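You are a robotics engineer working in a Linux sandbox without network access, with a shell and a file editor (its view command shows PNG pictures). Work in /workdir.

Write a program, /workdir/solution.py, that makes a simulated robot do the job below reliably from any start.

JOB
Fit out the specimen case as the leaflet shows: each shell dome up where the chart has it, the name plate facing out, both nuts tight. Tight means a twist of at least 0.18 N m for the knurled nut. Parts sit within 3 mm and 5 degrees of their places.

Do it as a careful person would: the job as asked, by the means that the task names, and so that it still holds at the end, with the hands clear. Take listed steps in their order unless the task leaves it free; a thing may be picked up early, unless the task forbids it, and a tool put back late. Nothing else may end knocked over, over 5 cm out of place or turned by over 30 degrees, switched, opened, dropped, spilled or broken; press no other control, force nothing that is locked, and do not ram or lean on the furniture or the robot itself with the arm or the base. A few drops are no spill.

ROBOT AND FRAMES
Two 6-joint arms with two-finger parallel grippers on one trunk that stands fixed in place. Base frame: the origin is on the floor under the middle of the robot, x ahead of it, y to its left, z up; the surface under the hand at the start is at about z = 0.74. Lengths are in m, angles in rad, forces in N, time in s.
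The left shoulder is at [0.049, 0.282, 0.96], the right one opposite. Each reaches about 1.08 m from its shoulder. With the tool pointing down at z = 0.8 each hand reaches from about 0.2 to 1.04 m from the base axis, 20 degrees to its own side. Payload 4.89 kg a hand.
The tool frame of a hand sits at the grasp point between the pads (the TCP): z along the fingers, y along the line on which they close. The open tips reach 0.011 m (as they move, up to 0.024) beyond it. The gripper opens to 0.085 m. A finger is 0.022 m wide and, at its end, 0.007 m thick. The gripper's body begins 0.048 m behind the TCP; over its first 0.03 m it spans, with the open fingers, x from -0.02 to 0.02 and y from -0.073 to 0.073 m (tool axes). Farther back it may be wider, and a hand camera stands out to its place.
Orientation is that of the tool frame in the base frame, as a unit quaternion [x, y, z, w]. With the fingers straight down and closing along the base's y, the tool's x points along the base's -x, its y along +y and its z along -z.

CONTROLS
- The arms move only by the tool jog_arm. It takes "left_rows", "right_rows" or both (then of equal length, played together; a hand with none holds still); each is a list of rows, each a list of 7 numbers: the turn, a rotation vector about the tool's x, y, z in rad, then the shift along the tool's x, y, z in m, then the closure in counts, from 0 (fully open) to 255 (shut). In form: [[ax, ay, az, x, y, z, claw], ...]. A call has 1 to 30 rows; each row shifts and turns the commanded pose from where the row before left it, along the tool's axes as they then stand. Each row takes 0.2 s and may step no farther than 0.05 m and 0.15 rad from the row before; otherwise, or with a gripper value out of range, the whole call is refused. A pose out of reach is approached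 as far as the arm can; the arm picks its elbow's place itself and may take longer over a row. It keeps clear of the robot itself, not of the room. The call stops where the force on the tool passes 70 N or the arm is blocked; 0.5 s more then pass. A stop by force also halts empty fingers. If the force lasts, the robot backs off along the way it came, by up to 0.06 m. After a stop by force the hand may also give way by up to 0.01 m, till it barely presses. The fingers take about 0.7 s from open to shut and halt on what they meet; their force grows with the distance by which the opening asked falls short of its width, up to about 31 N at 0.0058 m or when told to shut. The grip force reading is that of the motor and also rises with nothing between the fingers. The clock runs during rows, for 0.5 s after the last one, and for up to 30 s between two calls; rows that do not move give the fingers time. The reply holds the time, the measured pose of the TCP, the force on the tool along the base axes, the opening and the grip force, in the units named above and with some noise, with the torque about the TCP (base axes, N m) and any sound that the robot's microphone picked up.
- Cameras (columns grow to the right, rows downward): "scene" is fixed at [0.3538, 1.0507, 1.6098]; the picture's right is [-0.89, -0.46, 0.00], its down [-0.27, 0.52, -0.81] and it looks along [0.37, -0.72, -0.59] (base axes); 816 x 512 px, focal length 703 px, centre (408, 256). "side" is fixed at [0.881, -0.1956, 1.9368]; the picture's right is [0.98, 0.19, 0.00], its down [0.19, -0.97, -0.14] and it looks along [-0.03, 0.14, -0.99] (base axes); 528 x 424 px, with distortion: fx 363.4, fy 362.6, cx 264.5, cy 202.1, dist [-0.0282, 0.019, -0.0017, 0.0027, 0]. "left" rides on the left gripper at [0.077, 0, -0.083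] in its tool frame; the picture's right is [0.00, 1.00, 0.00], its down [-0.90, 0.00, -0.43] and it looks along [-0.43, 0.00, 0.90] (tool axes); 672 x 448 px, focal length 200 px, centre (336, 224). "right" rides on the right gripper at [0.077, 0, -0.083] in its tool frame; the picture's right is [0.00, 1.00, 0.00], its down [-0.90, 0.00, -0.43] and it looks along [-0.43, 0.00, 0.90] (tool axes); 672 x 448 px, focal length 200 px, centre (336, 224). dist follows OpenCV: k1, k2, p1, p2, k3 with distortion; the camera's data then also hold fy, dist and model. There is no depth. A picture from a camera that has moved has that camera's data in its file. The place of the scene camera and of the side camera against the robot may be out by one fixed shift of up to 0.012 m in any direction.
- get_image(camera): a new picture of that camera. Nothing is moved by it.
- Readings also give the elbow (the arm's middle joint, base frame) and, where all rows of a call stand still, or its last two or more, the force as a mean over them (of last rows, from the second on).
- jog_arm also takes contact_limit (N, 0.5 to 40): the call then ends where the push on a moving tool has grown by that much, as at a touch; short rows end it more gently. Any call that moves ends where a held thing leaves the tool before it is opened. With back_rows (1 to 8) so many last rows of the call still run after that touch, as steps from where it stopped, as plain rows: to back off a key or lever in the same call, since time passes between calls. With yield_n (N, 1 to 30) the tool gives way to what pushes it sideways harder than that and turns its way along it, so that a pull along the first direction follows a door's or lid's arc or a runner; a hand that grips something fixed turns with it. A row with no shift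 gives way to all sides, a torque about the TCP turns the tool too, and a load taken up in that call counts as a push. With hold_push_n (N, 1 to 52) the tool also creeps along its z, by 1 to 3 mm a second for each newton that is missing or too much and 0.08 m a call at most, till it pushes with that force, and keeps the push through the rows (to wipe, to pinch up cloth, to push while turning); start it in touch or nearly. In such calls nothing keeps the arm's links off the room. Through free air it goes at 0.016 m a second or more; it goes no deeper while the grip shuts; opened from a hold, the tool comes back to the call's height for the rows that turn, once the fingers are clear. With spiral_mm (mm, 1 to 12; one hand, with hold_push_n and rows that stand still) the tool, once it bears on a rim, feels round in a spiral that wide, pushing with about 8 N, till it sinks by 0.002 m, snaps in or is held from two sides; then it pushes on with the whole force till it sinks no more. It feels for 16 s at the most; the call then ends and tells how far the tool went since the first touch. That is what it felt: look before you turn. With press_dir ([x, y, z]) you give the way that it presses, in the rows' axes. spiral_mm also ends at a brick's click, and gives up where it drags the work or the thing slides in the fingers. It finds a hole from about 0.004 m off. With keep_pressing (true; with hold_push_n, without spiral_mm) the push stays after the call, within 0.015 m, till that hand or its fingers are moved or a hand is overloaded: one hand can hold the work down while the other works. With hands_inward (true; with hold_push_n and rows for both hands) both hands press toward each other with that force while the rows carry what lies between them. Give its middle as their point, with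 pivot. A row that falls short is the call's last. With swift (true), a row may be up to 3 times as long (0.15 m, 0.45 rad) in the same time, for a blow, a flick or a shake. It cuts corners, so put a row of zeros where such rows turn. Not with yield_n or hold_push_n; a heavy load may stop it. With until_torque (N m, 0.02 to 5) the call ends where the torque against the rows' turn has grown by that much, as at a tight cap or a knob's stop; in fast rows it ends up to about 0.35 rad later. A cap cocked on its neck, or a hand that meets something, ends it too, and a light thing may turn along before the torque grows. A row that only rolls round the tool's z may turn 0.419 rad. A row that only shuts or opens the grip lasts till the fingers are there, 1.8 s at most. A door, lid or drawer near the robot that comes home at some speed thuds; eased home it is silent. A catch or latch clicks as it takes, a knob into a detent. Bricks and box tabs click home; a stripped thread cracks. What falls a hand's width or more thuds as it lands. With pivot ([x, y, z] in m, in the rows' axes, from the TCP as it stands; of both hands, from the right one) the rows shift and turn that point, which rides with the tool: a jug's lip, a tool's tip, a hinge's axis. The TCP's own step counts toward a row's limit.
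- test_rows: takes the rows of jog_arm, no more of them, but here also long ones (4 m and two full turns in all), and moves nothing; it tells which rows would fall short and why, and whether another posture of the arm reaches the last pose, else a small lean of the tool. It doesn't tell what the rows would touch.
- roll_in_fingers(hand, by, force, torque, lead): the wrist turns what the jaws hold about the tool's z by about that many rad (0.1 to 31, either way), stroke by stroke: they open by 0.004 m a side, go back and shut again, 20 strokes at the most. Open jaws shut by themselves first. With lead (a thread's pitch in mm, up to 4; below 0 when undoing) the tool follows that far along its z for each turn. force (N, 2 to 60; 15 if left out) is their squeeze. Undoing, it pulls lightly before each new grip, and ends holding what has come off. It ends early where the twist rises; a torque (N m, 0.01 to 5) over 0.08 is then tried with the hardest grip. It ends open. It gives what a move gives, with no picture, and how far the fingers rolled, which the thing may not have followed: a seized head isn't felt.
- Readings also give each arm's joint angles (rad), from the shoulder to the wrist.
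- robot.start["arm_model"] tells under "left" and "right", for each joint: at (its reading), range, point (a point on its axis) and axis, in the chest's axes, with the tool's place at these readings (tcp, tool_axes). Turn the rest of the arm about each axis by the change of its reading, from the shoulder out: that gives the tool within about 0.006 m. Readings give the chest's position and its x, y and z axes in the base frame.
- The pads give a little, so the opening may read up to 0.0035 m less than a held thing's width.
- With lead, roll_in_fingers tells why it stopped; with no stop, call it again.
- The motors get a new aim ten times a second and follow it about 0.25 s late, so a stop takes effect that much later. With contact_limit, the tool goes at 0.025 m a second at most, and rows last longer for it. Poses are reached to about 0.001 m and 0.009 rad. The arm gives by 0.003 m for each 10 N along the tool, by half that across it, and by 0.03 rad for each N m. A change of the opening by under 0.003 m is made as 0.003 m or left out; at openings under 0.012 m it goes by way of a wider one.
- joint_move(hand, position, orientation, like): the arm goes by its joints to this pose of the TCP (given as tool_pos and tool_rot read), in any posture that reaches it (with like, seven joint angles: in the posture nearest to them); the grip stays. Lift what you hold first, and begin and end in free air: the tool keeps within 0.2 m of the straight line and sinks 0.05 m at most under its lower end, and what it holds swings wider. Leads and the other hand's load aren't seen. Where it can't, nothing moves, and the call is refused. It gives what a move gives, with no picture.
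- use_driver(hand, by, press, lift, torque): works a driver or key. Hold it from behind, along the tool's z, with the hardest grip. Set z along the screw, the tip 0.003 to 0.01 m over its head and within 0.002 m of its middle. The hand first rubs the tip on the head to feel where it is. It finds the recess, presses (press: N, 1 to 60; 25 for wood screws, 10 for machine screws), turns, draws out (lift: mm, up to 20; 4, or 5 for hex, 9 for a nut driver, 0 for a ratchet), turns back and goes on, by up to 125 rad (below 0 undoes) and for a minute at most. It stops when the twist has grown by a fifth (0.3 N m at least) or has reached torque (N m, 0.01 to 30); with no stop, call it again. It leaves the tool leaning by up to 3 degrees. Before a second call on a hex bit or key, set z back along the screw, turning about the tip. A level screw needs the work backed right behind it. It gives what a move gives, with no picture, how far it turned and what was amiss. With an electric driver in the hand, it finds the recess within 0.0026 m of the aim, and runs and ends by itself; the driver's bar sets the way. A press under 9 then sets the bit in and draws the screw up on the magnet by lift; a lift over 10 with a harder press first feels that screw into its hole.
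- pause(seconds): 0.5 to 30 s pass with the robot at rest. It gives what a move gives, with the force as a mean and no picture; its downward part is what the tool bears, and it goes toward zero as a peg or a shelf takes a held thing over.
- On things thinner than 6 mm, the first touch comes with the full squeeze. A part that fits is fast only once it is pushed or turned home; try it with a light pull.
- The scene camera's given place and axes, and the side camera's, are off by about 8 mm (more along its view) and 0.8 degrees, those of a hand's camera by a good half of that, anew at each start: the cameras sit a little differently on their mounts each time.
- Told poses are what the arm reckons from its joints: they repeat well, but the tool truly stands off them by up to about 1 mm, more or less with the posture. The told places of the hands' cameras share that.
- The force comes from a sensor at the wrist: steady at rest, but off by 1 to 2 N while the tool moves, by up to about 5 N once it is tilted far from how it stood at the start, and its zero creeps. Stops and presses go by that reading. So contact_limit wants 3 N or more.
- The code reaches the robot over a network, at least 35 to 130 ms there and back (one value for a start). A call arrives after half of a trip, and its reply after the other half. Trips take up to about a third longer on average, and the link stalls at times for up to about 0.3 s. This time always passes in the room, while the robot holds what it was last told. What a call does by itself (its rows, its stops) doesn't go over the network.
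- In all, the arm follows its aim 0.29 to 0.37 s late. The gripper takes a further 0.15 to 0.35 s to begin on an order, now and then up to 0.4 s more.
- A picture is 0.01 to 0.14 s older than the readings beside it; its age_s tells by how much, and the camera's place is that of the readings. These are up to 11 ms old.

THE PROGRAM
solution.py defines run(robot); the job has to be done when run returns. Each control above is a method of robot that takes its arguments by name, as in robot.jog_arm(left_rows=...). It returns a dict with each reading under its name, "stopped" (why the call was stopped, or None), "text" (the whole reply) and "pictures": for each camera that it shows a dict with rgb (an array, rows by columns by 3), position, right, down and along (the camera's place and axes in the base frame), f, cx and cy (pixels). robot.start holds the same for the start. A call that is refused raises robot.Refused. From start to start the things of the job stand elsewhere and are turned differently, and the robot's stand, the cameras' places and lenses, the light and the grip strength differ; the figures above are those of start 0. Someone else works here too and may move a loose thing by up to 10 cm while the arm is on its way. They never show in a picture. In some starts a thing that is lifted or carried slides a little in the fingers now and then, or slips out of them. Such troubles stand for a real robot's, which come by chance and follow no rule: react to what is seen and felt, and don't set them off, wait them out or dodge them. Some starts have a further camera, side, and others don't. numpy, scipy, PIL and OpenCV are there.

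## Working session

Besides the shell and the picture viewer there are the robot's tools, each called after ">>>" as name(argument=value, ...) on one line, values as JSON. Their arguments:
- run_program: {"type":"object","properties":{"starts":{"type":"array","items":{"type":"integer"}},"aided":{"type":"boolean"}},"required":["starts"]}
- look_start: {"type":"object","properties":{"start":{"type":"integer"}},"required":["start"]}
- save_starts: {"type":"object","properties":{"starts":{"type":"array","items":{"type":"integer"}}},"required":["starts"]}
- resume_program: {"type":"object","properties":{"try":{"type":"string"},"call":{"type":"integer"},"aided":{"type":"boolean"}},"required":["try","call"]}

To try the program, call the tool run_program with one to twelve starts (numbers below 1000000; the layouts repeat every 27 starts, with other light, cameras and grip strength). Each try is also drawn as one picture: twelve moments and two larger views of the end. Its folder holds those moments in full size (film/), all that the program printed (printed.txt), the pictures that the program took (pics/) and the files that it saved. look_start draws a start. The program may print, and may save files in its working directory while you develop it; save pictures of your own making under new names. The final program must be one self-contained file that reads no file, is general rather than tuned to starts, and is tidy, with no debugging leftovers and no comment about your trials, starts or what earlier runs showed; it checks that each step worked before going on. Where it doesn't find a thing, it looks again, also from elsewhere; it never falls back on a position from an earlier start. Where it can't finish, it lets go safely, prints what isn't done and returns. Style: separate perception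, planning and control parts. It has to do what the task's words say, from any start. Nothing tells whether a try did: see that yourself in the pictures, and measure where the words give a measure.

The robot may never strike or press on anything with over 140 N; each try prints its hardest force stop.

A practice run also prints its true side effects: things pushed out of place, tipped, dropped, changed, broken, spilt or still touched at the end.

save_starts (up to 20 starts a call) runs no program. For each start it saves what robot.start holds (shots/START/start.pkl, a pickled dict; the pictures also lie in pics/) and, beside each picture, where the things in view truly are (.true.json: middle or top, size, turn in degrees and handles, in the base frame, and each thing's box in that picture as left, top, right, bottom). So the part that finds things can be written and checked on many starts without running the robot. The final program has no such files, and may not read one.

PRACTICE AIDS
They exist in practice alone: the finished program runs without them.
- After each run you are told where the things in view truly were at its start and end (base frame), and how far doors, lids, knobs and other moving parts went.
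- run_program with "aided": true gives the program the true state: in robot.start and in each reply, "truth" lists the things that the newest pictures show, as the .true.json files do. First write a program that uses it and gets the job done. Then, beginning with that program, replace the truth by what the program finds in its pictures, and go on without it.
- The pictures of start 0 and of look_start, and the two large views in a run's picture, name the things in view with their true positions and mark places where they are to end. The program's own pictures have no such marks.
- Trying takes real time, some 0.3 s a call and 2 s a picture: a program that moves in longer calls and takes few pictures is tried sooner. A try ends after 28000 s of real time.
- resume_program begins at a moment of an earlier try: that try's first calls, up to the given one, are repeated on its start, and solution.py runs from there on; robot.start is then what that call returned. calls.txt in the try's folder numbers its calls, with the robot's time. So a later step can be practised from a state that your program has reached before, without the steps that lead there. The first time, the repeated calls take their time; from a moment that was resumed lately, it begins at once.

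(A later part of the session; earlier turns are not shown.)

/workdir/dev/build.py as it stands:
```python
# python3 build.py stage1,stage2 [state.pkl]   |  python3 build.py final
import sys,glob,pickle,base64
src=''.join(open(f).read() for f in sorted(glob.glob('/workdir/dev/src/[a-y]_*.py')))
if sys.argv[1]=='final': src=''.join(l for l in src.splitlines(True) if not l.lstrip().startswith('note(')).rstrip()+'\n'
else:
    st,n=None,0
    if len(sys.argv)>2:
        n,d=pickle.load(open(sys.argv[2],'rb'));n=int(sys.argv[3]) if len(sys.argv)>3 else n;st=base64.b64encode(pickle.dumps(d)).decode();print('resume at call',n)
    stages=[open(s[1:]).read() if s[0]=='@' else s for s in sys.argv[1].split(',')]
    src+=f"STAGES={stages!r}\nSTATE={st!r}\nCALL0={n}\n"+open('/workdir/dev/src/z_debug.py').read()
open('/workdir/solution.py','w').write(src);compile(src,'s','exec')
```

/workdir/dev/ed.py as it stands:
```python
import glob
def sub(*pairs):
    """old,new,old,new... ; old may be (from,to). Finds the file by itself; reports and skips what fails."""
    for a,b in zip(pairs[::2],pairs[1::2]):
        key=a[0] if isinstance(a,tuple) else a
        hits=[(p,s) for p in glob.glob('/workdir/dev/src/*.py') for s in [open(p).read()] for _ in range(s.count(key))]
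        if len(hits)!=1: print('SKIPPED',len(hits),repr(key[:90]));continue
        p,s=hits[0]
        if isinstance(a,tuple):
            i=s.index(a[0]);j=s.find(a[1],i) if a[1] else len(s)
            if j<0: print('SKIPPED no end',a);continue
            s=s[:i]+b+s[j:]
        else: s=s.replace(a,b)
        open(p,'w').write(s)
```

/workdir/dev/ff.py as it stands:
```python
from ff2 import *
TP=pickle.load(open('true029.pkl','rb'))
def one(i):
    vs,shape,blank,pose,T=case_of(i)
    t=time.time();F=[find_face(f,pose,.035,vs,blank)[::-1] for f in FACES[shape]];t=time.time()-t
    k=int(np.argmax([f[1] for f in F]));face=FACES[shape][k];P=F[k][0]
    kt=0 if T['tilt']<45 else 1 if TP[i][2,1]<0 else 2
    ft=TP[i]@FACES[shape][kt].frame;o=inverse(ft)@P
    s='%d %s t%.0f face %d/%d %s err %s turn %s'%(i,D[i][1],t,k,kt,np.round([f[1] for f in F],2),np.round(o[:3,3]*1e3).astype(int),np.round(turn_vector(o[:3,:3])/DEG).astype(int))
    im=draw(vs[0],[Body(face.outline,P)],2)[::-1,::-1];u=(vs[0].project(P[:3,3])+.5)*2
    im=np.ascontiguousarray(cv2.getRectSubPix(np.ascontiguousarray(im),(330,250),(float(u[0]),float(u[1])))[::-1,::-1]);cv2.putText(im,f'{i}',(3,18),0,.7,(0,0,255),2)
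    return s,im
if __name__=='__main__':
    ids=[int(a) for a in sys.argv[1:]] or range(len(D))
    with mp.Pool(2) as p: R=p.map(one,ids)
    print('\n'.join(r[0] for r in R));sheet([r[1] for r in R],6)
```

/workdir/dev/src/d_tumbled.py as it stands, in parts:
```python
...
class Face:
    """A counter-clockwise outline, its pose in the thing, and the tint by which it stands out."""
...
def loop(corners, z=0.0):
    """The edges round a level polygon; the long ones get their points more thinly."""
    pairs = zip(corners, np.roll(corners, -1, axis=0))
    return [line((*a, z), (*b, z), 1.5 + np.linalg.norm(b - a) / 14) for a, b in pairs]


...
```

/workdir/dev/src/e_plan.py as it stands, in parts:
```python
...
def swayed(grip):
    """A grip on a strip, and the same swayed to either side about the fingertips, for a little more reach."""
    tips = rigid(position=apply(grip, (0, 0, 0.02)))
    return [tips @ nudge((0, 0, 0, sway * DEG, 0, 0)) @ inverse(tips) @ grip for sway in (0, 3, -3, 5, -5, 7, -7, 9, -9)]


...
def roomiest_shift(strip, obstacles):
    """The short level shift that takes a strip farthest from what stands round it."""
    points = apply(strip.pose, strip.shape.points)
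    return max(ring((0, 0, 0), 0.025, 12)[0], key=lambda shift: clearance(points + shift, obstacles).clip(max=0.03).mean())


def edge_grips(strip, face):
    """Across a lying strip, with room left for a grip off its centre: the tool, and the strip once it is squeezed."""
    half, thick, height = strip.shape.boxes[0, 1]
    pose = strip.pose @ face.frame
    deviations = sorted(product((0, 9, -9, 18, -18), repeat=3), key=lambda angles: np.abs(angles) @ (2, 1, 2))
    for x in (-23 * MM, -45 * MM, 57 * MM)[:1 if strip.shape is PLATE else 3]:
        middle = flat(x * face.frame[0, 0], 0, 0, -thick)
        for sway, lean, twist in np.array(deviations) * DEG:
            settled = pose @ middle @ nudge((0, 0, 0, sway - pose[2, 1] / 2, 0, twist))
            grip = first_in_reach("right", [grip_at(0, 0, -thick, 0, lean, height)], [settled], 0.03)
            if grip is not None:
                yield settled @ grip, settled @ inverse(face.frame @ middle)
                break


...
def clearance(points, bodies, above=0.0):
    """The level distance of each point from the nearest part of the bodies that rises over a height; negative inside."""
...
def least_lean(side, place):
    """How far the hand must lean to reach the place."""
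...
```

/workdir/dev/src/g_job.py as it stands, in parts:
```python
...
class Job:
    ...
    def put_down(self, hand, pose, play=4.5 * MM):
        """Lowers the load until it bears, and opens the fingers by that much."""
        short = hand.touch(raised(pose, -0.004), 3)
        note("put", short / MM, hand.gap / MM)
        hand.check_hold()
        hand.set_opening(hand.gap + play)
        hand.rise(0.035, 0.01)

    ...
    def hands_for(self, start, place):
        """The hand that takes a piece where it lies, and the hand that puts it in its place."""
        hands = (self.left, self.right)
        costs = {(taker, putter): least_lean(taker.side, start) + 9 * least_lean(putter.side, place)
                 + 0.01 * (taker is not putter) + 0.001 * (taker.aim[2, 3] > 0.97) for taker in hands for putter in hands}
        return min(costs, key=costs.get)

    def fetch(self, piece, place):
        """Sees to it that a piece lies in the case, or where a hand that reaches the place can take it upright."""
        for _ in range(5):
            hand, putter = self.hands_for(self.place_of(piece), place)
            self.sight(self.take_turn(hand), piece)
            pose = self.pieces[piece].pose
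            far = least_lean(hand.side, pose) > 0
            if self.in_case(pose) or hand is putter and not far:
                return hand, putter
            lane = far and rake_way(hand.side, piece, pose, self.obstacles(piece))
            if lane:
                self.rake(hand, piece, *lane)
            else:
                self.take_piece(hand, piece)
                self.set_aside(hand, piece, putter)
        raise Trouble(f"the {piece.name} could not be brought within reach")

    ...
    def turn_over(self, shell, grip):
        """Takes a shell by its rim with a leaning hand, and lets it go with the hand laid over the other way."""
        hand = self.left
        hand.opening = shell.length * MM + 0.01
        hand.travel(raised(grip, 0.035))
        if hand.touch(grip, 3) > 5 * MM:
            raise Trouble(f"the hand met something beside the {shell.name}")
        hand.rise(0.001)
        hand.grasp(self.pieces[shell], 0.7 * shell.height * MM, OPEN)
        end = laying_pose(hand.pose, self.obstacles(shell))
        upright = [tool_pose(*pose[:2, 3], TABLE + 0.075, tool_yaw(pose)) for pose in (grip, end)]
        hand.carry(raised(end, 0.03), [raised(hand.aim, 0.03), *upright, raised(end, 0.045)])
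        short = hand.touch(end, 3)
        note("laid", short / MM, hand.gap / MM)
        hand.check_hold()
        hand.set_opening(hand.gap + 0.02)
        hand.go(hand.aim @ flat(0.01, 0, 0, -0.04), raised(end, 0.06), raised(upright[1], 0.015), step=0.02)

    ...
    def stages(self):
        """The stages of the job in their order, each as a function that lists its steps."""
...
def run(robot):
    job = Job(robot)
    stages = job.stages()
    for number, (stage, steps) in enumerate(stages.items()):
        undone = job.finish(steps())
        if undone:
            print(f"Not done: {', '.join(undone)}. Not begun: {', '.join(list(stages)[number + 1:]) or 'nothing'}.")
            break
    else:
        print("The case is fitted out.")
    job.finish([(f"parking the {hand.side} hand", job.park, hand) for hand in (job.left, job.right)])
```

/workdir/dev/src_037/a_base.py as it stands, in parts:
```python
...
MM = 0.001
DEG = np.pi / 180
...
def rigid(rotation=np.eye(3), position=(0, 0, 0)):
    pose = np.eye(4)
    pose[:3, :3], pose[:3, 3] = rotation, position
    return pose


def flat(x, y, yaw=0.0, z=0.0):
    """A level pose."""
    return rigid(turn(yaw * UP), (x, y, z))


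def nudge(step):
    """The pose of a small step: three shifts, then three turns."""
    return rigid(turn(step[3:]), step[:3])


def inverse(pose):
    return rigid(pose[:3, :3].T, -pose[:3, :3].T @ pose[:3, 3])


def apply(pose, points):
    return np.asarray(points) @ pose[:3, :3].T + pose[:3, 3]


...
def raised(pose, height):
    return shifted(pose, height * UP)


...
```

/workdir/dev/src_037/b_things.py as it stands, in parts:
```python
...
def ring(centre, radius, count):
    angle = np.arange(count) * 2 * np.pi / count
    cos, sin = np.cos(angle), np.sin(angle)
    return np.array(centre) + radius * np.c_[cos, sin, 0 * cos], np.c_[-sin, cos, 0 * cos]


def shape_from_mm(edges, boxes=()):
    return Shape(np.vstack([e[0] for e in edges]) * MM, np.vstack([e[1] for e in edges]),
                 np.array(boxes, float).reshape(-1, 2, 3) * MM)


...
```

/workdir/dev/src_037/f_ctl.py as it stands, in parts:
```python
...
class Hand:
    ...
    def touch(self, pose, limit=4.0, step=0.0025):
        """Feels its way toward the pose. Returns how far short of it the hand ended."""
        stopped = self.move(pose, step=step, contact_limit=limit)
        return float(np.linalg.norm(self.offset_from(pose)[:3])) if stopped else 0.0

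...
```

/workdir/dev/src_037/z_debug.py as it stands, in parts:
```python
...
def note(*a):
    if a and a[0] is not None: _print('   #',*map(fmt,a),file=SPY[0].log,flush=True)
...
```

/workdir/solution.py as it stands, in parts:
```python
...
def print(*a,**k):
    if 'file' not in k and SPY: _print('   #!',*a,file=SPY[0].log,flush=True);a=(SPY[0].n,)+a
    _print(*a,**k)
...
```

```bash
cd /workdir/dev; python3 ff.py 5 11 17 24 27 3 | cut -c1-100; sed -n 1,30p ff2.py | cut -c1-220
```

```text
5 3 t8 face 0/0 [0.85 0.44 0.39] err [ -1 -42   2] turn [-4 -1  0]
11 3 t8 face 2/2 [0.45 0.54 0.76] err [44 24 22] turn [-11 -17  -9]
17 5 t5 face 0/0 [0.5  0.24 0.39] err [-94 -53 -39] turn [ 3 -1  1]
24 4 t8 face 2/1 [0.84 0.87 0.88] err [  29 -115    3] turn [ -1   2 155]
27 5 t5 face 0/1 [0.54 0.3  0.36] err [  5  59 -66] turn [ 55 -82 -77]
3 5 t5 face 2/2 [0.68 0.33 0.72] err [ 0  0 -2] turn [  -3    9 -180]
from dr import *
import multiprocessing as mp
cv2.setNumThreads(1)
D=drops()
def case_of(i):
    run,tag,ns,(pose,in_rack,seated,case,rack,lid)=D[i]
    vs=[WV(run,n) for n in ns];shape={'0':LONG_DIVIDER,'5':PLATE}.get(tag,SHORT_DIVIDER);blank=[]
    for p in in_rack:
        o=inverse(rack)@p;blank.append(Body(LONG_DIVIDER if abs(o[1,3])<.03 else PLATE if o[0,3]<-.04 else SHORT_DIVIDER,p))
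    for p in seated: blank.append(Body(LONG_DIVIDER if distance(p,case)<.01 else SHORT_DIVIDER,p))
    name={'0':'long divider','5':'name plate'}.get(tag,'short divider')
    prev=[]
    for j in range(i):
        if D[j][0]==run: prev+=[np.array(case_of(j)[4]['centre'])]
    c=[t for t in vs[0].truth if t['name']==name and all(np.linalg.norm(np.array(t['centre'])-p)>.012 for p in prev) and all(distance(flat(*t['centre'][:2]),b.pose)>.004 for b in blank)]
    T=min(c,key=lambda t:np.hypot(*(np.array(t['centre'][:2])-pose[:2,3])))
    return vs,shape,blank,pose,T
def true_pose(i):
    vs,shape,blank,pose,T=case_of(i);S=FALLEN[shape];rng=np.random.default_rng(1);n=20000
    ang=np.c_[T['yaw']*DEG+rng.normal(0,.03,n),rng.normal(0,.1,n),rng.choice((-1,1),n)*T['tilt']*DEG+rng.normal(0,.05,n)]
    if i==27: ang[:,1]+=np.pi/2;ang[:,2]=0;ang[:,0]=rng.uniform(-3,3,n)
    P=np.tile(np.eye(4),(n,1,1));P[:,:3,:3]=Rotation.from_euler('ZYX',ang).as_matrix();P[:,:3,3]=T['centre']+rng.normal(0,.0006,(n,3))-P[:,:3,:3]@S.middle
    m=sum(edge_merits(S,P,v,edge_picture(v,.8)) for v in vs);return P[m.argmax()]
if __name__=='__main__':
    with mp.Pool(2) as p: R=p.map(true_pose,range(len(D)))
    pickle.dump(R,open('true029.pkl','wb'))
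    ims=[]
    for i in (1,5,7,8,10,13,17,19,28,30):
        vs,shape,blank,pose,T=case_of(i);b=Body(FALLEN[shape],R[i])
        for v in vs[1:3]:
```

View /workdir/v/a.png

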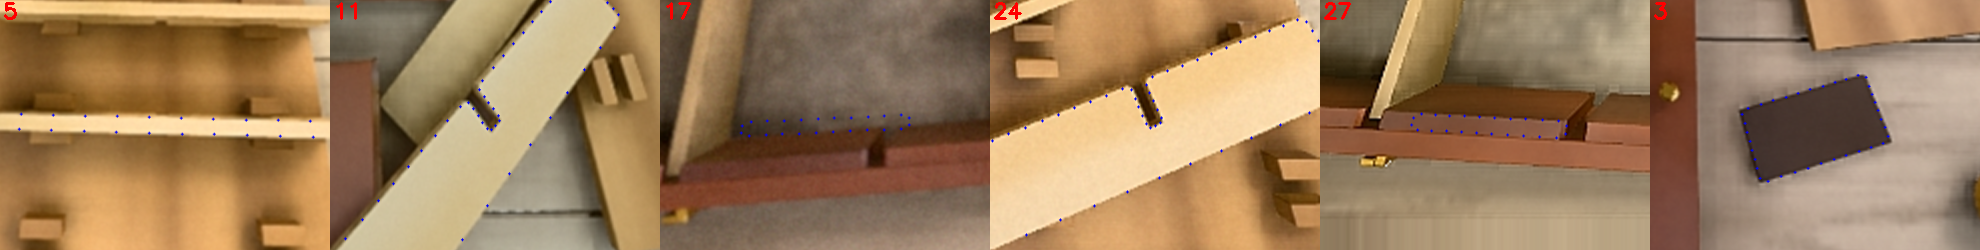

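```bash
cd /workdir/dev; cat > lint.py <<'E'
import ast,re,collections
s=open('/workdir/solution.py').read();t=ast.parse(s)
for i,l in enumerate(s.split('\n'),1):
    if len(l)>120: print('LONG',len(l),l)
    if l!=l.rstrip(): print('TRAIL',i)
words=collections.Counter(re.findall(r'[A-Za-z_]\w*',s))
for n in ast.walk(t):
    if isinstance(n,(ast.FunctionDef,ast.ClassDef)) and words[n.name]<2 and n.name!='run': print('UNUSED def',n.name)
    if isinstance(n,ast.Attribute) and isinstance(n.ctx,ast.Store) and words[n.attr]<2: print('UNUSED attr',n.attr)
    if isinstance(n,ast.FunctionDef):
        st={x.id for x in ast.walk(n) if isinstance(x,ast.Name) and isinstance(x.ctx,ast.Store)}|{a.arg for a in n.args.args}
        ld={x.id for x in ast.walk(n) if isinstance(x,ast.Name) and isinstance(x.ctx,ast.Load)}
        for v in st-ld-{'_','self'}: print('UNUSED local',n.name,v)
        if n.end_lineno-n.lineno>36: print('BIG',n.name,n.end_lineno-n.lineno)
for n in t.body:
    if isinstance(n,ast.Assign):
        for x in ast.walk(n):
            if isinstance(x,ast.Name) and isinstance(x.ctx,ast.Store) and words[x.id]<2: print('UNUSED',x.id)
    if isinstance(n,(ast.Import,ast.ImportFrom)):
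        for a in n.names:
            if words[a.asname or a.name]<2: print('UNUSED import',a.name)
import builtins
defined={x.id for x in ast.walk(t) if isinstance(x,ast.Name) and isinstance(x.ctx,ast.Store)}|{n.name for n in ast.walk(t) if isinstance(n,(ast.FunctionDef,ast.ClassDef,ast.ExceptHandler))}|{a.arg for a in ast.walk(t) if isinstance(a,ast.arg)}|{a.asname or a.name for a in ast.walk(t) if isinstance(a,ast.alias)}|set(dir(builtins))
print('UNDEFINED',{x.id for x in ast.walk(t) if isinstance(x,ast.Name)}-defined)
print(len(s.split('\n')),'lines')
E
python3 build.py final; python3 lint.py
```

```text
LONG 121         finger = [(x, inner + y, tip - z) for x in (-11, 11) for y, z in ((-1, 0), (9, 0), (15, 18), (15, 40), (-1, 40))]
LONG 123     return [Face(shape_from_mm([*loop(rail), *loop(-rail), ring((0, 0, 16.6), 11, 12)]), flat(0, 0, 0, 7.9 * MM), redness)]
LONG 125     for blur, keep in zip((3, 2.5, 2, 2, 1.5, 1.5, 1.2, 1, 0.7, 0.5, 0.5), (700, 400, 300, 200, 100, 70, 50, 40, 30, 20, 1)):
LONG 121     return [tips @ nudge((0, 0, 0, sway * DEG, 0, 0)) @ inverse(tips) @ grip for sway in (0, 3, -3, 5, -5, 7, -7, 9, -9)]
LONG 123     return max(ring((0, 0, 0), 0.025, 12)[0], key=lambda shift: clearance(points + shift, obstacles).clip(max=0.03).mean())
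LONG 121     """The level distance of each point from the nearest part of the bodies that rises over a height; negative inside."""
LONG 121     """The row nearer to the robot comes first, from the right. Far shells wait until the others are out of their way."""
LONG 121         stations = ((-0.11, -0.32, 0.97, 0), (-0.12, -0.05, 0.89, 0), (-0.13, -0.06, 0.92, -80), (-0.13, 0.02, 0.92, 80))
LONG 122         stations = ((0.08 * side, 0.2, 0), (0.04 * side, 0.16, -85 * side), (-0.06 * side, 0.17, 0), (0, 0.16, 85 * side))
LONG 122                  + 0.01 * (taker is not putter) + 0.001 * (taker.aim[2, 3] > 0.97) for taker in hands for putter in hands}
LONG 121             "calibrating": lambda: [(f"{hand.side} camera", self.recalibrate, hand) for hand in (self.left, self.right)],
UNUSED local edge_grips half
UNUSED local run stage
UNUSED local put_down short
UNUSED local turn_over short
UNDEFINED set()
2341 lines
```

```bash
cd /workdir/dev; cat > e_a.py <<'E'
from ed import sub
sub(
'''        finger = [(x, inner + y, tip - z) for x in (-11, 11) for y, z in ((-1, 0), (9, 0), (15, 18), (15, 40), (-1, 40))]
''','''        profile = ((-1, 0), (9, 0), (15, 18), (15, 40), (-1, 40))
        finger = [(x, inner + y, tip - z) for x in (-11, 11) for y, z in profile]
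''',
'''    return [Face(shape_from_mm([*loop(rail), *loop(-rail), ring((0, 0, 16.6), 11, 12)]), flat(0, 0, 0, 7.9 * MM), redness)]
''','''    rails_and_knob = shape_from_mm([*loop(rail), *loop(-rail), ring((0, 0, 16.6), 11, 12)])
    return [Face(rails_and_knob, flat(0, 0, 0, 7.9 * MM), redness)]
''',
'''    for blur, keep in zip((3, 2.5, 2, 2, 1.5, 1.5, 1.2, 1, 0.7, 0.5, 0.5), (700, 400, 300, 200, 100, 70, 50, 40, 30, 20, 1)):
''','''    for blur, keep in zip((3, 2.5, 2, 2, 1.5, 1.5, 1.2, 1, 0.7, 0.5, 0.5),
                          (700, 400, 300, 200, 100, 70, 50, 40, 30, 20, 1)):
''',
'''    tips = rigid(position=apply(grip, (0, 0, 0.02)))
    return [tips @ nudge((0, 0, 0, sway * DEG, 0, 0)) @ inverse(tips) @ grip for sway in (0, 3, -3, 5, -5, 7, -7, 9, -9)]
''','''    tips, sways = rigid(position=apply(grip, (0, 0, 0.02))), np.array([0, 3, -3, 5, -5, 7, -7, 9, -9]) * DEG
    return [tips @ nudge((0, 0, 0, sway, 0, 0)) @ inverse(tips) @ grip for sway in sways]
''',
'''    points = apply(strip.pose, strip.shape.points)
    return max(ring((0, 0, 0), 0.025, 12)[0], key=lambda shift: clearance(points + shift, obstacles).clip(max=0.03).mean())
''','''    points, shifts = apply(strip.pose, strip.shape.points), ring((0, 0, 0), 0.025, 12)[0]
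    return max(shifts, key=lambda shift: clearance(points + shift, obstacles).clip(max=0.03).mean())
''',
'"""The level distance of each point from the nearest part of the bodies that rises over a height; negative inside."""',
'"""The level distance of each point from those parts of the bodies that rise over a height; negative inside."""',
'"""The row nearer to the robot comes first, from the right. Far shells wait until the others are out of their way."""',
'"""The row nearer to the robot comes first, from the right. Far shells wait until their way is clear."""',
'''        stations = ((-0.11, -0.32, 0.97, 0), (-0.12, -0.05, 0.89, 0), (-0.13, -0.06, 0.92, -80), (-0.13, 0.02, 0.92, 80))
''','''        stations = ((-0.11, -0.32, 0.97, 0), (-0.12, -0.05, 0.89, 0),
                    (-0.13, -0.06, 0.92, -80), (-0.13, 0.02, 0.92, 80))
''',
'''        stations = ((0.08 * side, 0.2, 0), (0.04 * side, 0.16, -85 * side), (-0.06 * side, 0.17, 0), (0, 0.16, 85 * side))
''','''        stations = np.array([(0.08, 0.2, 0), (0.04, 0.16, -85), (-0.06, 0.17, 0), (0, 0.16, 85)]) * (side, 1, side)
''',
('        hands = (self.left, self.right)\n        costs','    def fetch('),
'''        def cost(hands):
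            taker, putter = hands
            parked = taker.aim[2, 3] > 0.97
            return (least_lean(taker.side, start) + 9 * least_lean(putter.side, place)
                    + 0.01 * (taker is not putter) + 0.001 * parked)

        return min(product((self.left, self.right), repeat=2), key=cost)

''',
'''            "calibrating": lambda: [(f"{hand.side} camera", self.recalibrate, hand) for hand in (self.left, self.right)],
''','''            "calibrating": lambda: [("left camera", self.recalibrate, self.left),
                                    ("right camera", self.recalibrate, self.right)],
''',
'''    half, thick, height = strip.shape.boxes[0, 1]
    pose = strip''','''    _, thick, height = strip.shape.boxes[0, 1]
    pose = strip''',
'''    for number, (stage, steps) in enumerate(stages.items()):''','''    for number, steps in enumerate(stages.values()):''',
'''        short = hand.touch(raised(pose, -0.004), 3)
        note("put", short / MM, hand.gap / MM)
''','''        hand.touch(raised(pose, -0.004), 3)
        note("put", (hand.aim - pose)[2, 3] / MM + 4, hand.gap / MM)
''',
'''        short = hand.touch(end, 3)
        note("laid", short / MM, hand.gap / MM)
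''','''        hand.touch(end, 3)
        note("laid", (hand.aim - end)[2, 3] / MM, hand.gap / MM)
''')
E
python3 e_a.py; python3 build.py final; python3 lint.py; cp -r src src_038; python3 build.py :; python3 -c "print([(s,s%27) for s in (268,235,236,237,238,239,240,242,243,244,245,246)])"
```

```text
UNDEFINED set()
2349 lines
[(268, 25), (235, 19), (236, 20), (237, 21), (238, 22), (239, 23), (240, 24), (242, 26), (243, 0), (244, 1), (245, 2), (246, 3)]
```

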